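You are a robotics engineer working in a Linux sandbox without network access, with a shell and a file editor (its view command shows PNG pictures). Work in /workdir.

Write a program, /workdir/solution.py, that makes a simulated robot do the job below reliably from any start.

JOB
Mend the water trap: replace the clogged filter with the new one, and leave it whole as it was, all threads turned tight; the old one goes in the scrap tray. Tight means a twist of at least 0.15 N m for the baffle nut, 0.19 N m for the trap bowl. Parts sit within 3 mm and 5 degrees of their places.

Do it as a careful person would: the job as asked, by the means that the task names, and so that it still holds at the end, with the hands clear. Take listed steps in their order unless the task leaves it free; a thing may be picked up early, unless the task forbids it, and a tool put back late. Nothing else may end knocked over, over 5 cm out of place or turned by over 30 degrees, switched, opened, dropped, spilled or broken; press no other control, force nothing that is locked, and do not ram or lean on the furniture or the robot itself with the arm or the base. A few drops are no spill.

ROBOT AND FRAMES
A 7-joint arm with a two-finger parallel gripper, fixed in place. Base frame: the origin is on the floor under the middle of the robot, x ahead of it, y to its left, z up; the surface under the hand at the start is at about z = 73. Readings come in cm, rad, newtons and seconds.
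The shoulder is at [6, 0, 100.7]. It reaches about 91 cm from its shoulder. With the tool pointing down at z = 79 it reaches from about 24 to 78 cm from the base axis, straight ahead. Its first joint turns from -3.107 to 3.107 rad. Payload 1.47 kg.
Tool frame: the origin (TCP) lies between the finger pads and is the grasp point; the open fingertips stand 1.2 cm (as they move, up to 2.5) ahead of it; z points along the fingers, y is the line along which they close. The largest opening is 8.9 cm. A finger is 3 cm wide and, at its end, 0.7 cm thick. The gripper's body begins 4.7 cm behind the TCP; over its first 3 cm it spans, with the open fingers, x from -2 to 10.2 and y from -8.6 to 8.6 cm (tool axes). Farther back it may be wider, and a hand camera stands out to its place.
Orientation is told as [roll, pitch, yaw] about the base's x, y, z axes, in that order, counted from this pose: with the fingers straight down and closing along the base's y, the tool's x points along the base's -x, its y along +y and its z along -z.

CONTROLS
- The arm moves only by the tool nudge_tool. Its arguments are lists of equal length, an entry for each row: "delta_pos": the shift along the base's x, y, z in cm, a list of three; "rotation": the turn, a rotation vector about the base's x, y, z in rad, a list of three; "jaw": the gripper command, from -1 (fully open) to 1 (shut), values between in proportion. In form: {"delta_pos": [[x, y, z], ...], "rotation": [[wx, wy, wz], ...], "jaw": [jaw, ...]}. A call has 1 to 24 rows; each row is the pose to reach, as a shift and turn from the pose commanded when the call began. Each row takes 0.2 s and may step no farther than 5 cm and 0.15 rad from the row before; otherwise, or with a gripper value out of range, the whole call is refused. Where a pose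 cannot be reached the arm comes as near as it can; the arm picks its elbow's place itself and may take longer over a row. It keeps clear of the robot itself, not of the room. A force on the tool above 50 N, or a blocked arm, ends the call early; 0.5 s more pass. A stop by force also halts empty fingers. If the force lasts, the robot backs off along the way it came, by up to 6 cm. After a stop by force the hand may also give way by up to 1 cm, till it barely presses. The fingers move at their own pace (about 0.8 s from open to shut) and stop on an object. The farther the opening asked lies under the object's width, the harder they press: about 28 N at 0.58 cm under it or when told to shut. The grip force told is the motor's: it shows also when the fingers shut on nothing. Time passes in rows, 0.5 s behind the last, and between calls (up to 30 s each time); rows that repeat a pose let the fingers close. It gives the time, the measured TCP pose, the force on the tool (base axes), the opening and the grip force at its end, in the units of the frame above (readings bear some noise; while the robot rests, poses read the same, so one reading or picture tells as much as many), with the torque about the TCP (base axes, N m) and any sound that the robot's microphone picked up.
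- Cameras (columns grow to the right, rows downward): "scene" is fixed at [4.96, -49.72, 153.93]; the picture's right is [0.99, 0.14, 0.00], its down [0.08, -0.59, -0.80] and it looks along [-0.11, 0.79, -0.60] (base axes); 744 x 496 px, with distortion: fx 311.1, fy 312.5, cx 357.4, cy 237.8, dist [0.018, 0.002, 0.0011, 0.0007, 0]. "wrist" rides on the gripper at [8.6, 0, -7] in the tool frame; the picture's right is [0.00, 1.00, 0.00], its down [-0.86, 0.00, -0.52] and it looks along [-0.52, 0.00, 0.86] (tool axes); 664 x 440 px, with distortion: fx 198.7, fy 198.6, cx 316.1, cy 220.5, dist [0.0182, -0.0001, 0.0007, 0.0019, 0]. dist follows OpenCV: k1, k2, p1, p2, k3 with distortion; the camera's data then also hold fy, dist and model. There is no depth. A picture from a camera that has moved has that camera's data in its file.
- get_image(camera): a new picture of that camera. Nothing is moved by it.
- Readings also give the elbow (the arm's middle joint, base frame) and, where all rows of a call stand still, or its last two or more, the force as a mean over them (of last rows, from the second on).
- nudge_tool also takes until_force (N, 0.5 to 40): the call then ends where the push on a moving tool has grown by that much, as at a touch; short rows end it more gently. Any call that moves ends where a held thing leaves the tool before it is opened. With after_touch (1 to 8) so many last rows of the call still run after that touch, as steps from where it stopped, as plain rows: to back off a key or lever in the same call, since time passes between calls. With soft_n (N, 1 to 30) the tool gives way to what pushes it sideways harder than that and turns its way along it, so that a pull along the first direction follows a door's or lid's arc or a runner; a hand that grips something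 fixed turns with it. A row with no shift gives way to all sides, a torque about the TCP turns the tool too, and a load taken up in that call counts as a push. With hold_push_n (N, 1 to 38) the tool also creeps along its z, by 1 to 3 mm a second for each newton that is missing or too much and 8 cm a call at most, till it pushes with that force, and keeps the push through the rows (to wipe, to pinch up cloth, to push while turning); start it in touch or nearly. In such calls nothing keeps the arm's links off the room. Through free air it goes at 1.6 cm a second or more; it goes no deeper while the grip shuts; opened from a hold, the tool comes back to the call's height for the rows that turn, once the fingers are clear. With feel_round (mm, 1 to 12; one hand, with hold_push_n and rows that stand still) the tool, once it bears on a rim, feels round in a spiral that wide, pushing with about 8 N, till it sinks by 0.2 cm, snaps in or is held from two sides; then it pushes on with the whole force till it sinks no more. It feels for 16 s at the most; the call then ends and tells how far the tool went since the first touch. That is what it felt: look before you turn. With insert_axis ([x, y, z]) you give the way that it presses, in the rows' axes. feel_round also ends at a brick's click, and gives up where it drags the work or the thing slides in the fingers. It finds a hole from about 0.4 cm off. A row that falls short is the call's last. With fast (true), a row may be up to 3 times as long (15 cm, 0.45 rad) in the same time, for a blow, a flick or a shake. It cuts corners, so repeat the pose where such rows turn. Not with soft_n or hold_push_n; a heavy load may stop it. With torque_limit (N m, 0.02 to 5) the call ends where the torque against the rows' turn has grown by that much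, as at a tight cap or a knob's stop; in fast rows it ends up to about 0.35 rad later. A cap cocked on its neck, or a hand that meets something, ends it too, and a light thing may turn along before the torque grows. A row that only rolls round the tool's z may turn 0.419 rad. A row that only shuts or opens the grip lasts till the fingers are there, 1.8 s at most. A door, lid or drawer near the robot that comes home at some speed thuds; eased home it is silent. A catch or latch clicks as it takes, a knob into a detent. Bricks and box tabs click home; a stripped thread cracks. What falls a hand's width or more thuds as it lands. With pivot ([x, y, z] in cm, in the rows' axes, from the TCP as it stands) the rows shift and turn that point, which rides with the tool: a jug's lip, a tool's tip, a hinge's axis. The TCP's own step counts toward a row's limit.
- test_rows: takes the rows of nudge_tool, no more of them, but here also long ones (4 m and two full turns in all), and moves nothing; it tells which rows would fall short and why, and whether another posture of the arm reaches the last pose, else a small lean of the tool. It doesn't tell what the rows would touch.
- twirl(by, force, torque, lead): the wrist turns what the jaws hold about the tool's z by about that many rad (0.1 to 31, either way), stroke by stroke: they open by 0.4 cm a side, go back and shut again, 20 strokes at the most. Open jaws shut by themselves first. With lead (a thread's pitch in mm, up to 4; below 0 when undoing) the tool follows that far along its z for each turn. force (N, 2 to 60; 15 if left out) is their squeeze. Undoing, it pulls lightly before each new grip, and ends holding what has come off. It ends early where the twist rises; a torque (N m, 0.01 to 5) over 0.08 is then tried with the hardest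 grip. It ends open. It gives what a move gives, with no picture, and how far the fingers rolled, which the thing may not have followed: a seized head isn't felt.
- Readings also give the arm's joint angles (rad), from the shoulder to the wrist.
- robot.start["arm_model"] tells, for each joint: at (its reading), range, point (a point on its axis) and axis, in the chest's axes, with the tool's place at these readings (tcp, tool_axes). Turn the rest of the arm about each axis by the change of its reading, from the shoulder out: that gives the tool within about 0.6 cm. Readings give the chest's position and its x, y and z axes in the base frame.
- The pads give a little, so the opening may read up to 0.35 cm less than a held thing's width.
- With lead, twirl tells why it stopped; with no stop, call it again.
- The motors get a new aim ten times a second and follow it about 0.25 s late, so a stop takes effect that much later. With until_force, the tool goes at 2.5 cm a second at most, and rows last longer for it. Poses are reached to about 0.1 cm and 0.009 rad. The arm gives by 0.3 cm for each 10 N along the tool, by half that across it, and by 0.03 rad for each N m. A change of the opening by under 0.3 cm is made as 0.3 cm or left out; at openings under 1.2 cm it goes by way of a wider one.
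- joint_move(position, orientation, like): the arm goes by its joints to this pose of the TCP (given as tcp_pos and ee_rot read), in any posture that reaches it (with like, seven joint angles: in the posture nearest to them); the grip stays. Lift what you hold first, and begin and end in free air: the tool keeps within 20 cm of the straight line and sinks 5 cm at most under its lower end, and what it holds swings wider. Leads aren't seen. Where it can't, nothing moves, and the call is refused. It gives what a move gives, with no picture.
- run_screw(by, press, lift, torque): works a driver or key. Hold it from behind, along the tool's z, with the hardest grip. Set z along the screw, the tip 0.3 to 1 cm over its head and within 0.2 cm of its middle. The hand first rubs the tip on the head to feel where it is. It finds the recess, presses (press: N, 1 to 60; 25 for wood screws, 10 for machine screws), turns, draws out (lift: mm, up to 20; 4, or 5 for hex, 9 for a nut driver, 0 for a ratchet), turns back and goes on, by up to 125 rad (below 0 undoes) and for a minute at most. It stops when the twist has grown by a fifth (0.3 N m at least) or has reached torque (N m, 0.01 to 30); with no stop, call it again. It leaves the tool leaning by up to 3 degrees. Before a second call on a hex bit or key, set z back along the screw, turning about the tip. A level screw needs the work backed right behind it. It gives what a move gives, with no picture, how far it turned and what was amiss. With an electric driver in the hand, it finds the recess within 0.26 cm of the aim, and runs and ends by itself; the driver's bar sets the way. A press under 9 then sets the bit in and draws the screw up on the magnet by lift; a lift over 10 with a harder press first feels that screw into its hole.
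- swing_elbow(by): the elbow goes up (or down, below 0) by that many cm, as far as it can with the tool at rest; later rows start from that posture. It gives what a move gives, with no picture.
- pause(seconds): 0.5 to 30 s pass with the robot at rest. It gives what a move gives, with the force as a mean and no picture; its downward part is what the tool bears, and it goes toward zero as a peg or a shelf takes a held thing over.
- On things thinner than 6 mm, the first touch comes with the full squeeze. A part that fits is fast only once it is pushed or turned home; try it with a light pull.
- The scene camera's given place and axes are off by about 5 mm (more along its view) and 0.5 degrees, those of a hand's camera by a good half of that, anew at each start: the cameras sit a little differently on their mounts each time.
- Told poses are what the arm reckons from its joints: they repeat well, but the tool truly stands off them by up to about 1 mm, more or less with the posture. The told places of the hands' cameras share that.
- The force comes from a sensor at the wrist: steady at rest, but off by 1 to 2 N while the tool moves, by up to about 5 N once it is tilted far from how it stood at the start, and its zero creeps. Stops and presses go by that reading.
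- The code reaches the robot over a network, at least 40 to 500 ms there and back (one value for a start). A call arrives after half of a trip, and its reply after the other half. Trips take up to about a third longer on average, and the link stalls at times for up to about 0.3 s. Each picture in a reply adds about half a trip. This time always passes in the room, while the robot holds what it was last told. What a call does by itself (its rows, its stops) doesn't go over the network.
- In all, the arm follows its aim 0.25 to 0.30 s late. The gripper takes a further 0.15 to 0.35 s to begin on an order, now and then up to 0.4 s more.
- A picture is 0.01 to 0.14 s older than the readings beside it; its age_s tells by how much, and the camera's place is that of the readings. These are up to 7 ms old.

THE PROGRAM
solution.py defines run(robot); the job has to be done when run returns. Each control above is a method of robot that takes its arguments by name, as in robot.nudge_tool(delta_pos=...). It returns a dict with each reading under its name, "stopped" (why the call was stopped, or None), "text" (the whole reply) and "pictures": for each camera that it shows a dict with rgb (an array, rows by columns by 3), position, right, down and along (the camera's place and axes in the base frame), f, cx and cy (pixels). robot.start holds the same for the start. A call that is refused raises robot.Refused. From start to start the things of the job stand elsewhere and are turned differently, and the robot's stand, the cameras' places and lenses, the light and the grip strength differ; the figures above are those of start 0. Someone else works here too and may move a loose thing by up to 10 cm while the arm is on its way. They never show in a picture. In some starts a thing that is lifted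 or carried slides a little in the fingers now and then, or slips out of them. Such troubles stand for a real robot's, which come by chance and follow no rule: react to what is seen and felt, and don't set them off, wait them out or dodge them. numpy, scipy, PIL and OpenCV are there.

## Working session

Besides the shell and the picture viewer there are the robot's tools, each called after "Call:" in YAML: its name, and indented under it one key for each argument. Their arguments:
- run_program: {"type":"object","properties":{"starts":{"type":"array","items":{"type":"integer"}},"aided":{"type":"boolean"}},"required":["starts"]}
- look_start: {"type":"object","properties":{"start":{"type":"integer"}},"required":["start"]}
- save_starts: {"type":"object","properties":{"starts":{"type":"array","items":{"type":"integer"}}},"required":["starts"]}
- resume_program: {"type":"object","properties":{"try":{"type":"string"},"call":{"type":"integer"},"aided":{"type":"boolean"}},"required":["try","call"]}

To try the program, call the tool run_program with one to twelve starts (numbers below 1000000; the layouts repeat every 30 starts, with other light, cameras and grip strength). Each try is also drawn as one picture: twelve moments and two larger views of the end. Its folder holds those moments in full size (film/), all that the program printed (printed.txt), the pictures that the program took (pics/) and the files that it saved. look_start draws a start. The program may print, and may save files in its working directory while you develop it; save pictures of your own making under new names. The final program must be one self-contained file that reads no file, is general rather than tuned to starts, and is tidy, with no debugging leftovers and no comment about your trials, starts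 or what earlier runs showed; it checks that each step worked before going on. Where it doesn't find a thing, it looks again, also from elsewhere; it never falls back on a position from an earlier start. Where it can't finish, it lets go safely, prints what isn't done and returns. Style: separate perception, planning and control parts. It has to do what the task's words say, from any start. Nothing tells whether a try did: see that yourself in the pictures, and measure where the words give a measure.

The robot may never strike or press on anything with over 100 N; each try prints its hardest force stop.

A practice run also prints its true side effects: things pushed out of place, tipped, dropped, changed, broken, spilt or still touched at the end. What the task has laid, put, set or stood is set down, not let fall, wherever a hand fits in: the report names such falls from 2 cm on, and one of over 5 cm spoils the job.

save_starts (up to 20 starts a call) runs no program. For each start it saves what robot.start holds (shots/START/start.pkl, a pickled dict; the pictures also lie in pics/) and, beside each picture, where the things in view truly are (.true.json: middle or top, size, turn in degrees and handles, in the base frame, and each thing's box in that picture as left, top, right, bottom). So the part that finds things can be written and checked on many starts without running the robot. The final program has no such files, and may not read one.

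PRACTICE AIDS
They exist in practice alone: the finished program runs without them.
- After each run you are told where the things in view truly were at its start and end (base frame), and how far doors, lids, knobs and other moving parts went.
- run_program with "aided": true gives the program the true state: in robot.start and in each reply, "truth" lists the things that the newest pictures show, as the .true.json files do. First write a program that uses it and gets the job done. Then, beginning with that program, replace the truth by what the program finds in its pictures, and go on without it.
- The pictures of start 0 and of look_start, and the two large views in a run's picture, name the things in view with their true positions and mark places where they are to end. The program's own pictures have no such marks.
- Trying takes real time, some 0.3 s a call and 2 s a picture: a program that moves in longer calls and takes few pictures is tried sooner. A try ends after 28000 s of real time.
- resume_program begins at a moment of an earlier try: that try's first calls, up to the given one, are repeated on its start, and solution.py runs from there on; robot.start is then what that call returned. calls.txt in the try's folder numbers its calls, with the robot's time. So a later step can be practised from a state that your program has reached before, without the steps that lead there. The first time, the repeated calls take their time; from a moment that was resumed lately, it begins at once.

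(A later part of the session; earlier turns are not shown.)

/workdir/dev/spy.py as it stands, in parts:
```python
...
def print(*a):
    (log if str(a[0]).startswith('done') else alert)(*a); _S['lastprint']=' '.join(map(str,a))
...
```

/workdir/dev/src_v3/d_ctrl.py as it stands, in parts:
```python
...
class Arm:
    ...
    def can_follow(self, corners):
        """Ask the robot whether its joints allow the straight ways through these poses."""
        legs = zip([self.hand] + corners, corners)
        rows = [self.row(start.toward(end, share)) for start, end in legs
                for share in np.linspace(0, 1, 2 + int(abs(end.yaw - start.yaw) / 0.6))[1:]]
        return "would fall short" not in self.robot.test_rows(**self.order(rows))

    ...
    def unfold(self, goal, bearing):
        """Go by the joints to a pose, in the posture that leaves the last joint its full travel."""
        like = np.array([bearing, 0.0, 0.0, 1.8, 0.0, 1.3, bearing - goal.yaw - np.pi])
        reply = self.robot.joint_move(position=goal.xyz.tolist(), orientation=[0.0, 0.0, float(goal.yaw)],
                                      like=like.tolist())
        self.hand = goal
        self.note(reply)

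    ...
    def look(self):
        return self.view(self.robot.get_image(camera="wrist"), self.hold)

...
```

Call:
run_program:
  starts: [320,321,322,323,324,325,326,327,328,329]

```text
start 320: the program ran to its end; ended at 1016 s after 478 calls; force stops 0; side effects: none; picture: runs/047_start320/film.png
truly, at the start (base frame, cm): new filter middle [60.5, 19.7, 74.7], turned -98.0 degrees; baffle nut middle [69.0, 15.0, 83.3], turned -90.0 degrees; trap bowl middle [69.0, 15.0, 82.8], turned -90.0 degrees; bowl guard middle [69.0, 15.0, 81.0], turned -90.0 degrees; clogged filter middle [69.0, 15.0, 80.9], turned -90.0 degrees; scrap tray top [51.2, 15.0, 73.4], turned -90.0 degrees; scrap tray middle [51.2, 15.0, 74.1], turned -90.0 degrees
truly, at the end (base frame, cm): new filter middle [69.1, 15.1, 80.9], turned -143.0 degrees; baffle nut middle [69.0, 15.0, 83.3], turned -4.0 degrees; trap bowl middle [69.0, 15.0, 82.8], turned -84.0 degrees; bowl guard middle [69.0, 15.0, 81.0], turned -91.0 degrees; clogged filter middle [51.5, 15.0, 75.1], turned -32.0 degrees; scrap tray top [51.2, 15.0, 73.4], turned -90.0 degrees; scrap tray middle [51.2, 15.0, 74.1], turned -90.0 degrees
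done: find the trap, the tray and the new filter
done: take off the bowl guard
done: take off the trap bowl
done: take off the baffle nut
done: put the clogged filter in the scrap tray
done: fit the new filter
done: fit the baffle nut
done: fit the trap bowl
done: fit the bowl guard
done: check the scrap tray

start 321: the program ran to its end; ended at 1015 s after 471 calls; force stops 0; side effects: none; picture: runs/047_start321/film.png
truly, at the start (base frame, cm): new filter middle [54.2, 21.5, 74.7], turned 107.0 degrees; baffle nut middle [64.0, 25.0, 83.3], turned -90.0 degrees; trap bowl middle [64.0, 25.0, 82.8], turned -90.0 degrees; bowl guard middle [64.0, 25.0, 81.0], turned -90.0 degrees; clogged filter middle [64.0, 25.0, 80.9], turned -90.0 degrees; scrap tray top [46.2, 25.0, 73.4], turned -90.0 degrees; scrap tray middle [46.2, 25.0, 74.1], turned -90.0 degrees
truly, at the end (base frame, cm): new filter middle [64.0, 25.1, 80.9], turned 71.0 degrees; baffle nut middle [64.0, 25.0, 83.3], turned 5.0 degrees; trap bowl middle [64.0, 25.0, 82.8], turned -81.0 degrees; bowl guard middle [64.0, 25.0, 81.0], turned -88.0 degrees; clogged filter middle [45.9, 25.0, 75.1], turned -45.0 degrees; scrap tray top [46.2, 25.0, 73.4], turned -90.0 degrees; scrap tray middle [46.2, 25.0, 74.1], turned -90.0 degrees
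done: find the trap, the tray and the new filter
done: take off the bowl guard
done: take off the trap bowl
done: take off the baffle nut
done: put the clogged filter in the scrap tray
done: fit the new filter
done: fit the baffle nut
done: fit the trap bowl
done: fit the bowl guard
done: check the scrap tray

start 322: the program ran to its end; ended at 985 s after 472 calls; force stops 0; side effects: none; picture: runs/047_start322/film.png
truly, at the start (base frame, cm): new filter middle [54.7, 13.2, 74.7], turned -150.0 degrees; baffle nut middle [64.0, 15.0, 83.3], turned -90.0 degrees; trap bowl middle [64.0, 15.0, 82.8], turned -90.0 degrees; bowl guard middle [64.0, 15.0, 81.0], turned -90.0 degrees; clogged filter middle [64.0, 15.0, 80.9], turned -90.0 degrees; scrap tray top [46.2, 15.0, 73.4], turned -90.0 degrees; scrap tray middle [46.2, 15.0, 74.1], turned -90.0 degrees
truly, at the end (base frame, cm): new filter middle [64.1, 15.1, 80.9], turned 173.0 degrees; baffle nut middle [64.0, 15.0, 83.3], turned -1.0 degrees; trap bowl middle [64.0, 15.0, 82.8], turned -85.0 degrees; bowl guard middle [64.0, 15.0, 81.0], turned -90.0 degrees; clogged filter middle [46.2, 14.9, 75.1], turned -39.0 degrees; scrap tray top [46.2, 15.0, 73.4], turned -90.0 degrees; scrap tray middle [46.2, 15.0, 74.1], turned -90.0 degrees
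done: find the trap, the tray and the new filter
done: take off the bowl guard
done: take off the trap bowl
done: take off the baffle nut
done: put the clogged filter in the scrap tray
done: fit the new filter
done: fit the baffle nut
done: fit the trap bowl
done: fit the bowl guard
done: check the scrap tray

start 323: the program ran to its end; ended at 987 s after 462 calls; force stops 0; side effects: none; picture: runs/047_start323/film.png
truly, at the start (base frame, cm): new filter middle [59.9, 17.1, 74.7], turned -175.0 degrees; baffle nut middle [69.0, 20.0, 83.3], turned -90.0 degrees; trap bowl middle [69.0, 20.0, 82.8], turned -90.0 degrees; bowl guard middle [69.0, 20.0, 81.0], turned -90.0 degrees; clogged filter middle [69.0, 20.0, 80.9], turned -90.0 degrees; scrap tray top [51.2, 20.0, 73.4], turned -90.0 degrees
truly, at the end (base frame, cm): new filter middle [69.0, 20.0, 80.9], turned -157.0 degrees; baffle nut middle [69.0, 20.0, 83.3], turned 5.0 degrees; trap bowl middle [69.0, 20.0, 82.8], turned -82.0 degrees; bowl guard middle [69.0, 20.0, 81.0], turned -89.0 degrees; clogged filter middle [51.0, 20.0, 75.1], turned -41.0 degrees; scrap tray top [51.2, 20.0, 73.4], turned -90.0 degrees; scrap tray middle [51.2, 20.0, 74.1], turned -90.0 degrees
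done: find the trap, the tray and the new filter
done: take off the bowl guard
done: take off the trap bowl
done: take off the baffle nut
done: put the clogged filter in the scrap tray
done: fit the new filter
done: fit the baffle nut
done: fit the trap bowl
done: fit the bowl guard
done: check the scrap tray

start 324: the program ran to its end; ended at 967 s after 492 calls; force stops 0; side effects: none; picture: runs/047_start324/film.png
truly, at the start (base frame, cm): new filter middle [58.6, 25.4, 74.7], turned -84.0 degrees; baffle nut middle [69.0, 30.0, 83.3], turned -90.0 degrees; trap bowl middle [69.0, 30.0, 82.8], turned -90.0 degrees; bowl guard middle [69.0, 30.0, 81.0], turned -90.0 degrees; scrap tray top [49.6, 28.5, 73.4], turned -161.0 degrees; scrap tray middle [49.6, 28.5, 74.1], turned -161.0 degrees
truly, at the end (base frame, cm): new filter middle [69.0, 30.1, 80.9], turned -111.0 degrees; baffle nut middle [69.0, 30.0, 83.3], turned 8.0 degrees; trap bowl middle [69.0, 30.0, 82.8], turned -81.0 degrees; bowl guard middle [69.0, 30.0, 81.0], turned -88.0 degrees; clogged filter middle [49.5, 28.4, 75.1], turned -79.0 degrees; scrap tray top [49.6, 28.5, 73.4], turned -161.0 degrees; scrap tray middle [49.6, 28.5, 74.1], turned -161.0 degrees
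done: find the trap, the tray and the new filter
done: take off the bowl guard
done: take off the trap bowl
done: take off the baffle nut
done: put the clogged filter in the scrap tray
done: fit the new filter
done: fit the baffle nut
done: fit the trap bowl
done: fit the bowl guard
done: check the scrap tray

start 325: the program ran to its end; ended at 983 s after 473 calls; force stops 0; side effects: none; picture: runs/047_start325/film.png
truly, at the start (base frame, cm): new filter middle [71.6, 15.5, 74.7], turned 60.0 degrees; baffle nut middle [64.0, 20.0, 83.3], turned -90.0 degrees; trap bowl middle [64.0, 20.0, 82.8], turned -90.0 degrees; bowl guard middle [64.0, 20.0, 81.0], turned -90.0 degrees; scrap tray top [47.1, 22.0, 73.4], turned -73.0 degrees; scrap tray middle [47.1, 22.0, 74.1], turned -73.0 degrees
truly, at the end (base frame, cm): new filter middle [64.0, 20.1, 80.9], turned -4.0 degrees; baffle nut middle [64.0, 20.0, 83.3], turned 6.0 degrees; trap bowl middle [64.0, 20.0, 82.8], turned -83.0 degrees; bowl guard middle [64.0, 20.0, 81.0], turned -88.0 degrees; clogged filter middle [47.1, 22.0, 75.1], turned -30.0 degrees; scrap tray top [47.1, 22.0, 73.4], turned -73.0 degrees; scrap tray middle [47.1, 22.0, 74.1], turned -73.0 degrees
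done: find the trap, the tray and the new filter
done: take off the bowl guard
done: take off the trap bowl
done: take off the baffle nut
done: put the clogged filter in the scrap tray
done: fit the new filter
done: fit the baffle nut
done: fit the trap bowl
done: fit the bowl guard
done: check the scrap tray

start 326: the program ran to its end; ended at 892 s after 468 calls; force stops 0; side effects: none; picture: runs/047_start326/film.png
truly, at the start (base frame, cm): new filter middle [56.6, 20.9, 74.7], turned 90.0 degrees; baffle nut middle [64.0, 25.0, 83.3], turned -90.0 degrees; trap bowl middle [64.0, 25.0, 82.8], turned -90.0 degrees; bowl guard middle [64.0, 25.0, 81.0], turned -90.0 degrees; clogged filter middle [64.0, 25.0, 80.9], turned -90.0 degrees; scrap tray top [50.7, 28.9, 73.4], turned -90.0 degrees; scrap tray middle [50.7, 28.9, 74.1], turned -90.0 degrees
truly, at the end (base frame, cm): new filter middle [64.1, 25.0, 80.9], turned 26.0 degrees; baffle nut middle [64.0, 25.0, 83.3], turned 9.0 degrees; trap bowl middle [64.0, 25.0, 82.8], turned -81.0 degrees; bowl guard middle [64.0, 25.0, 81.0], turned -90.0 degrees; clogged filter middle [50.5, 29.1, 75.1], turned -44.0 degrees; scrap tray top [50.7, 28.9, 73.4], turned -90.0 degrees; scrap tray middle [50.7, 28.9, 74.1], turned -90.0 degrees
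done: find the trap, the tray and the new filter
done: take off the bowl guard
done: take off the trap bowl
done: take off the baffle nut
done: put the clogged filter in the scrap tray
done: fit the new filter
done: fit the baffle nut
done: fit the trap bowl
done: fit the bowl guard
done: check the scrap tray

start 327: the program ran to its end; ended at 910 s after 466 calls; force stops 0; side effects: none; picture: runs/047_start327/film.png
truly, at the start (base frame, cm): new filter middle [54.5, 18.1, 74.7], turned -36.0 degrees; baffle nut middle [64.0, 15.0, 83.3], turned -90.0 degrees; trap bowl middle [64.0, 15.0, 82.8], turned -90.0 degrees; bowl guard middle [64.0, 15.0, 81.0], turned -90.0 degrees; clogged filter middle [64.0, 15.0, 80.9], turned -90.0 degrees; scrap tray top [46.7, 10.6, 73.4], turned 88.0 degrees; scrap tray middle [46.7, 10.6, 74.1], turned 88.0 degrees
truly, at the end (base frame, cm): new filter middle [64.0, 15.1, 80.9], turned -32.0 degrees; baffle nut middle [64.0, 15.0, 83.3], turned 0.0 degrees; trap bowl middle [64.0, 15.0, 82.8], turned 49.0 degrees; bowl guard middle [64.0, 15.0, 81.0], turned -89.0 degrees; clogged filter middle [46.5, 10.5, 75.1], turned -53.0 degrees; scrap tray top [46.7, 10.6, 73.4], turned 88.0 degrees; scrap tray middle [46.7, 10.6, 74.1], turned 88.0 degrees
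done: find the trap, the tray and the new filter
done: take off the bowl guard
done: take off the trap bowl
done: take off the baffle nut
done: put the clogged filter in the scrap tray
done: fit the new filter
done: fit the baffle nut
done: fit the trap bowl
done: fit the bowl guard
done: check the scrap tray

start 328: the program ran to its end; ended at 1136 s after 490 calls; force stops 0; side effects: none; picture: runs/047_start328/film.png
truly, at the start (base frame, cm): new filter middle [60.1, 20.8, 74.7], turned 142.0 degrees; baffle nut middle [69.0, 25.0, 83.3], turned -90.0 degrees; trap bowl middle [69.0, 25.0, 82.8], turned -90.0 degrees; bowl guard middle [69.0, 25.0, 81.0], turned -90.0 degrees; scrap tray top [51.2, 28.0, 73.4], turned -74.0 degrees
truly, at the end (base frame, cm): new filter middle [69.0, 24.9, 80.9], turned 93.0 degrees; baffle nut middle [69.0, 25.0, 83.3], turned 7.0 degrees; trap bowl middle [69.0, 25.0, 82.8], turned -82.0 degrees; bowl guard middle [69.0, 25.0, 81.0], turned -89.0 degrees; clogged filter middle [51.0, 28.2, 75.1], turned -26.0 degrees; scrap tray top [51.2, 28.0, 73.4], turned -74.0 degrees; scrap tray middle [51.2, 28.0, 74.1], turned -74.0 degrees
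done: find the trap, the tray and the new filter
trouble: the bowl guard slipped out of the fingers
done: take off the bowl guard
done: take off the trap bowl
done: take off the baffle nut
done: put the clogged filter in the scrap tray
done: fit the new filter
done: fit the baffle nut
done: fit the trap bowl
done: fit the bowl guard
done: check the scrap tray

start 329: the program ran to its end; ended at 898 s after 481 calls; force stops 0; side effects: none; picture: runs/047_start329/film.png
truly, at the start (base frame, cm): new filter middle [80.1, -0.4, 74.7], turned 143.0 degrees; baffle nut middle [69.0, -5.0, 83.3], turned -90.0 degrees; trap bowl middle [69.0, -5.0, 82.8], turned -90.0 degrees; bowl guard middle [69.0, -5.0, 81.0], turned -90.0 degrees; scrap tray top [51.2, -5.0, 73.4], turned -90.0 degrees; scrap tray middle [51.2, -5.0, 74.1], turned -90.0 degrees
truly, at the end (base frame, cm): new filter middle [69.0, -5.0, 80.9], turned 96.0 degrees; baffle nut middle [69.0, -5.0, 83.3], turned -1.0 degrees; trap bowl middle [69.0, -5.0, 82.8], turned -83.0 degrees; bowl guard middle [69.0, -5.0, 81.0], turned -89.0 degrees; clogged filter middle [51.5, -5.0, 75.1], turned -155.0 degrees; scrap tray top [51.2, -5.0, 73.4], turned -90.0 degrees; scrap tray middle [51.2, -5.0, 74.1], turned -90.0 degrees
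done: find the trap, the tray and the new filter
done: take off the bowl guard
done: take off the trap bowl
done: take off the baffle nut
done: put the clogged filter in the scrap tray
done: fit the new filter
done: fit the baffle nut
done: fit the trap bowl
done: fit the bowl guard
done: check the scrap tray
```

```bash
cd /workdir && ls runs/047_start327 runs/047_start327/film | head -40; tail -5 runs/047_start327/calls.txt; for s in 326 327; do echo $s; awk '{print $4}' runs/047_start$s/calls.txt | sed 's/nudge_tool/n/;s/get_image/I/;s/pause/p/;s/test_rows/t/;s/joint_move/J/' | tr -d '\n' | tail -c 230; echo; done
```

```text
runs/047_start327:
calls.txt
film
film.png
pics
printed.txt
solution.py

runs/047_start327/film:
00_0s.png
01_40s.png
02_66s.png
03_113s.png
04_158s.png
05_229s.png
06_287s.png
07_396s.png
08_546s.png
09_711s.png
10_791s.png
11_910s.png
462 904.9 s get_image
463 905.3 s get_image
464 907.1 s nudge_tool
465 908.1 s nudge_tool
466 909.8 s nudge_tool
326
nnnnnnnnnItntnInInnnnnnnnnnnnnnnnnnnnnnnnnnnnnnnnnnnnnnnnnnnnnnnnnnnnnnnnnnnnnnnnnnnnnnnnnnnnnpppnpppnpppnpppnpppnnnItntnInInnnnnnInnnnnnnnnnnnnnnnnnnnnnnnnnnnnnnnnnnnnnnnnnnnnpppnpppnpppnpppnpppnnnItntnnInInnnnInnnnnnnnnnnInIInnn
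327
nnnnnnnnItntnInInnnnnnnnnnnnnnnnnnnnnnnnnnnnnnnnnnnnnnnnnnnnnnnnnnnnnnnnnnnnnnnnnnnnnnnnnnnnnpppnpppnpppnpppnpppnnnItntnInInnnnnnnInnnnnnnnnnnnnnnnnnnnnnnnnnnnnnnnnnnnnnnnnnpppnpppnpppnpppnpppnnnItntnInInnnnnnnInnnnnnnnnnnnInIInnn
```

View /workdir/runs/047_start327/film.png

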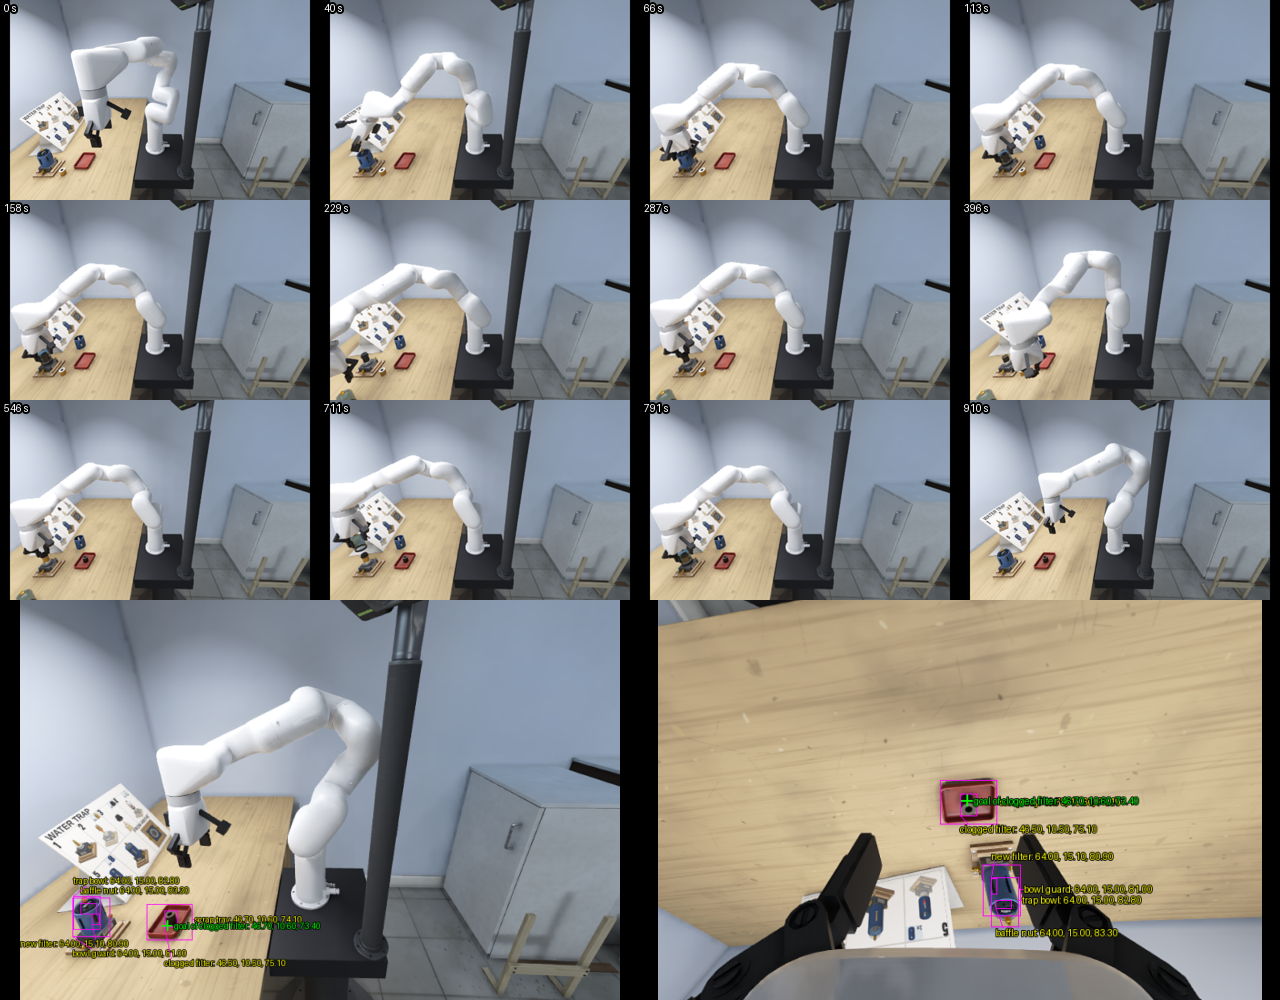

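View /workdir/runs/047_start328/film.png

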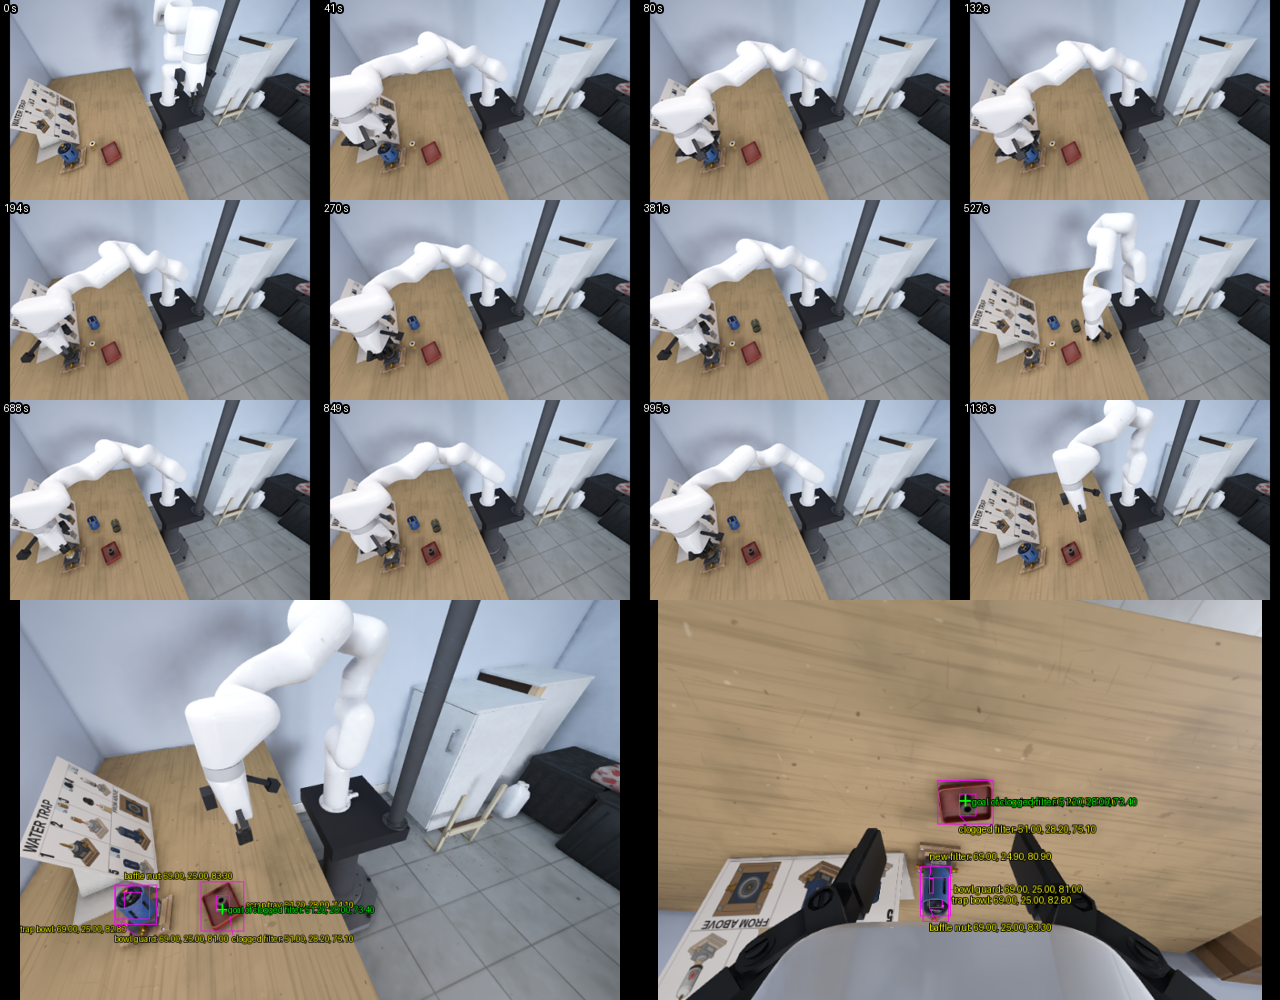

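```bash
cd /workdir && python3 - <<'EOF'
for s in (326,327):
    c=[l.split() for l in open(f'runs/047_start{s}/calls.txt')]
    p=[int(x[0]) for x in c if x[-1]=='pause']
    i=[int(x[0]) for x in c if x[-1]=='get_image' and int(x[0])<p[-15]]
    print(s,'last picture before turning',i[-1],'pauses',p[-15:], 'calls between',p[-15]-i[-1])
EOF
cat > solution.py <<'EOF'
def run(robot):
    s = robot.start
    print(s["tcp_pos"], s["ee_rot"], s["opening"], "moment", s["moment"])
    held = [robot.pause(seconds=0.5)["moment"][2] for _ in range(6)]
    print("held", held, [(t["name"], t["centre"], t["yaw"]) for t in robot.get_image(camera="wrist")["truth"] if t["name"] == "trap bowl"])
    robot.nudge_tool(delta_pos=[[0, 0, 0]] * 2, rotation=[[0, 0, 0]] * 2, jaw=[-0.45] * 2)
    free = [robot.pause(seconds=0.5)["moment"][2] for _ in range(6)]
    print("free", free, "twist", sum(held) / 6 - sum(free) / 6)
EOF
```

```text
326 last picture before turning 369 pauses [415, 416, 417, 419, 420, 421, 423, 424, 425, 427, 428, 429, 431, 432, 433] calls between 46
327 last picture before turning 367 pauses [410, 411, 412, 414, 415, 416, 418, 419, 420, 422, 423, 424, 426, 427, 428] calls between 43
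```

Call:
resume_program:
  try: "047_start327"
  call: 428
  aided: true

```text
start 327: the program ran to its end; ended at 847 s after 14 calls; force stops 0; side effects: none; picture: runs/048_start327/film.png
truly, at the start (base frame, cm): new filter middle [54.5, 18.1, 74.7], turned -36.0 degrees; baffle nut middle [64.0, 15.0, 83.3], turned -90.0 degrees; trap bowl middle [64.0, 15.0, 82.8], turned -90.0 degrees; bowl guard middle [64.0, 15.0, 81.0], turned -90.0 degrees; clogged filter middle [64.0, 15.0, 80.9], turned -90.0 degrees; scrap tray top [46.7, 10.6, 73.4], turned 88.0 degrees; scrap tray middle [46.7, 10.6, 74.1], turned 88.0 degrees
truly, at the end (base frame, cm): new filter middle [64.0, 15.1, 80.9], turned -32.0 degrees; baffle nut middle [64.0, 15.0, 83.3], turned 0.0 degrees; trap bowl middle [64.0, 15.0, 82.8], turned 49.0 degrees; bowl guard middle [56.1, -1.5, 76.6], turned -107.0 degrees; clogged filter middle [46.5, 10.5, 75.1], turned -53.0 degrees; scrap tray top [46.7, 10.6, 73.4], turned 88.0 degrees; scrap tray middle [46.7, 10.6, 74.1], turned 88.0 degrees; water trap leaflet middle [77.9, -15.7, 86.3], turned -80.0 degrees
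[63.99, 15.03, 83.64] [0.003, 0.002, -2.559] 4.64 moment [-0.03, 0.07, 0.3]
held [0.29, 0.3, 0.29, 0.3, 0.29, 0.28] [('trap bowl', [64.0, 15.0, 82.8], 49.0)]
free [-0.01, -0.01, -0.01, 0.0, -0.01, -0.01] twist 0.30000000000000004
```

```bash
cd /workdir && cp dev/final_v3.py solution.py && md5sum solution.py runs/047_start32{0,9}/solution.py && python3 -c "import solution; print(solution.run)" && echo "-- leftovers:" && grep -nE "truth|pickle|open\(|_exp|Spy|debug|TODO" solution.py; echo "-- comments:"; grep -n "#" solution.py | grep -v "====" | cut -c1-150; echo "-- trouble lines:"; grep -H "trouble\|stopped\|could not" runs/047_*/printed.txt
```

```text
05c06bc4d18c5e468a144943ff0beb9a  solution.py
05c06bc4d18c5e468a144943ff0beb9a  runs/047_start320/solution.py
05c06bc4d18c5e468a144943ff0beb9a  runs/047_start329/solution.py
<function run at 0x7ff8bddf8fe0>
-- leftovers:
-- comments:
20:# The things of the job
32:    profile: tuple   # (radius, height) of the circles that span its body
33:    rings: tuple     # (radius, height, side) of further edges; side 0 shows from both ends
36:    seat: float      # height of its foot over the table when it is fitted
37:    grasp: float     # height of the TCP over its foot when it is held
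38:    width: float     # what the jaws close on
41:    twist: float = 0.0   # the twist to turn it to, with a margin over what counts as tight
42:    droop: float = 0.0   # how far its top points down when it lies on its side
43:    ends: tuple = (1,)   # (1, -1) if it can stand on its top and looks different then
45:    brass: tuple = ()    # (radius, height) of circles on which it is brass-coloured
68:SLOTS = 6   # in the guard's wall
69:# The bare trap as blocks (depth, width, height): cradle, rails, ports, body, collar and stem.
74:LEAFLET_SIZE = (42.0, 13.5, 26.5)   # width, how far its top leans back, height
83:    spin: float = 0.0   # of the guard: the way that one of its slots faces
153:# Perception
156:# Middle and spread of each colour, as log(green), log(red/green) and log(blue/green), all
157:# less the table's own values, which takes out the light and the camera's colour cast.
169:SURE = 0.45   # the least score at which a part counts as seen
389:    peak = -(xx + yy) / 2 - np.hypot((xx - yy) / 2, xy)   # the lesser curvature, which edges lack
526:# Planning
530:TRAVEL = TABLE + 18.4    # at this height of the TCP the fingers pass over the whole trap
531:STROKE = 0.75 * np.pi    # a multiple of the nut's eighth, so that the jaws meet its flats again
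532:REACH = 64.3             # from the shoulder to the wrist, with the elbow still a little bent
533:PAD = 1.3                # how far ahead of the TCP the fingers take a part
534:STEEPEST = (0.62 - QUARTER, 0.62)   # tilts at which the hand's body and camera just clear the table
689:        self.poses = {}      # the parts whose place is known and that are not in the hand
690:        self.fitted = set()  # those of them that sit on the trap
755:    # ---- reach and room ----
864:    # ---- taking and setting down ----
902:            lead = -1.0 if pose.quarters == 1 else 0.3   # a part that rolls falls behind the fingers
927:            high = high.shifted(1.8 * UP)   # room for the part to slide in the fingers
935:# Control
938:STILL = (np.zeros(3), np.zeros(3))   # a row that neither shifts nor turns
974:        if turn[2] * (hand.yaw - self.hand.yaw) < -1:   # more than half a turn
1095:        self.as_found = {}    # how each part was seen to sit before it was taken off
1096:        self.fallen = set()   # the parts that came to rest without being set down
1097:        self.bumps = []       # the poses that the hand could not get down to
1136:    # ---- getting about ----
1175:    # ---- finding things ----
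1284:    # ---- taking and setting down ----
1384:        slack = top_of(part, pose) - hand.xyz[2] + fingertip(arm.opening) + 0.8   # the most it can slide
1452:    # ---- taking the trap apart ----
1550:    # ---- putting it together ----
-- trouble lines:
runs/047_start328/printed.txt:trouble: the bowl guard slipped out of the fingers
```

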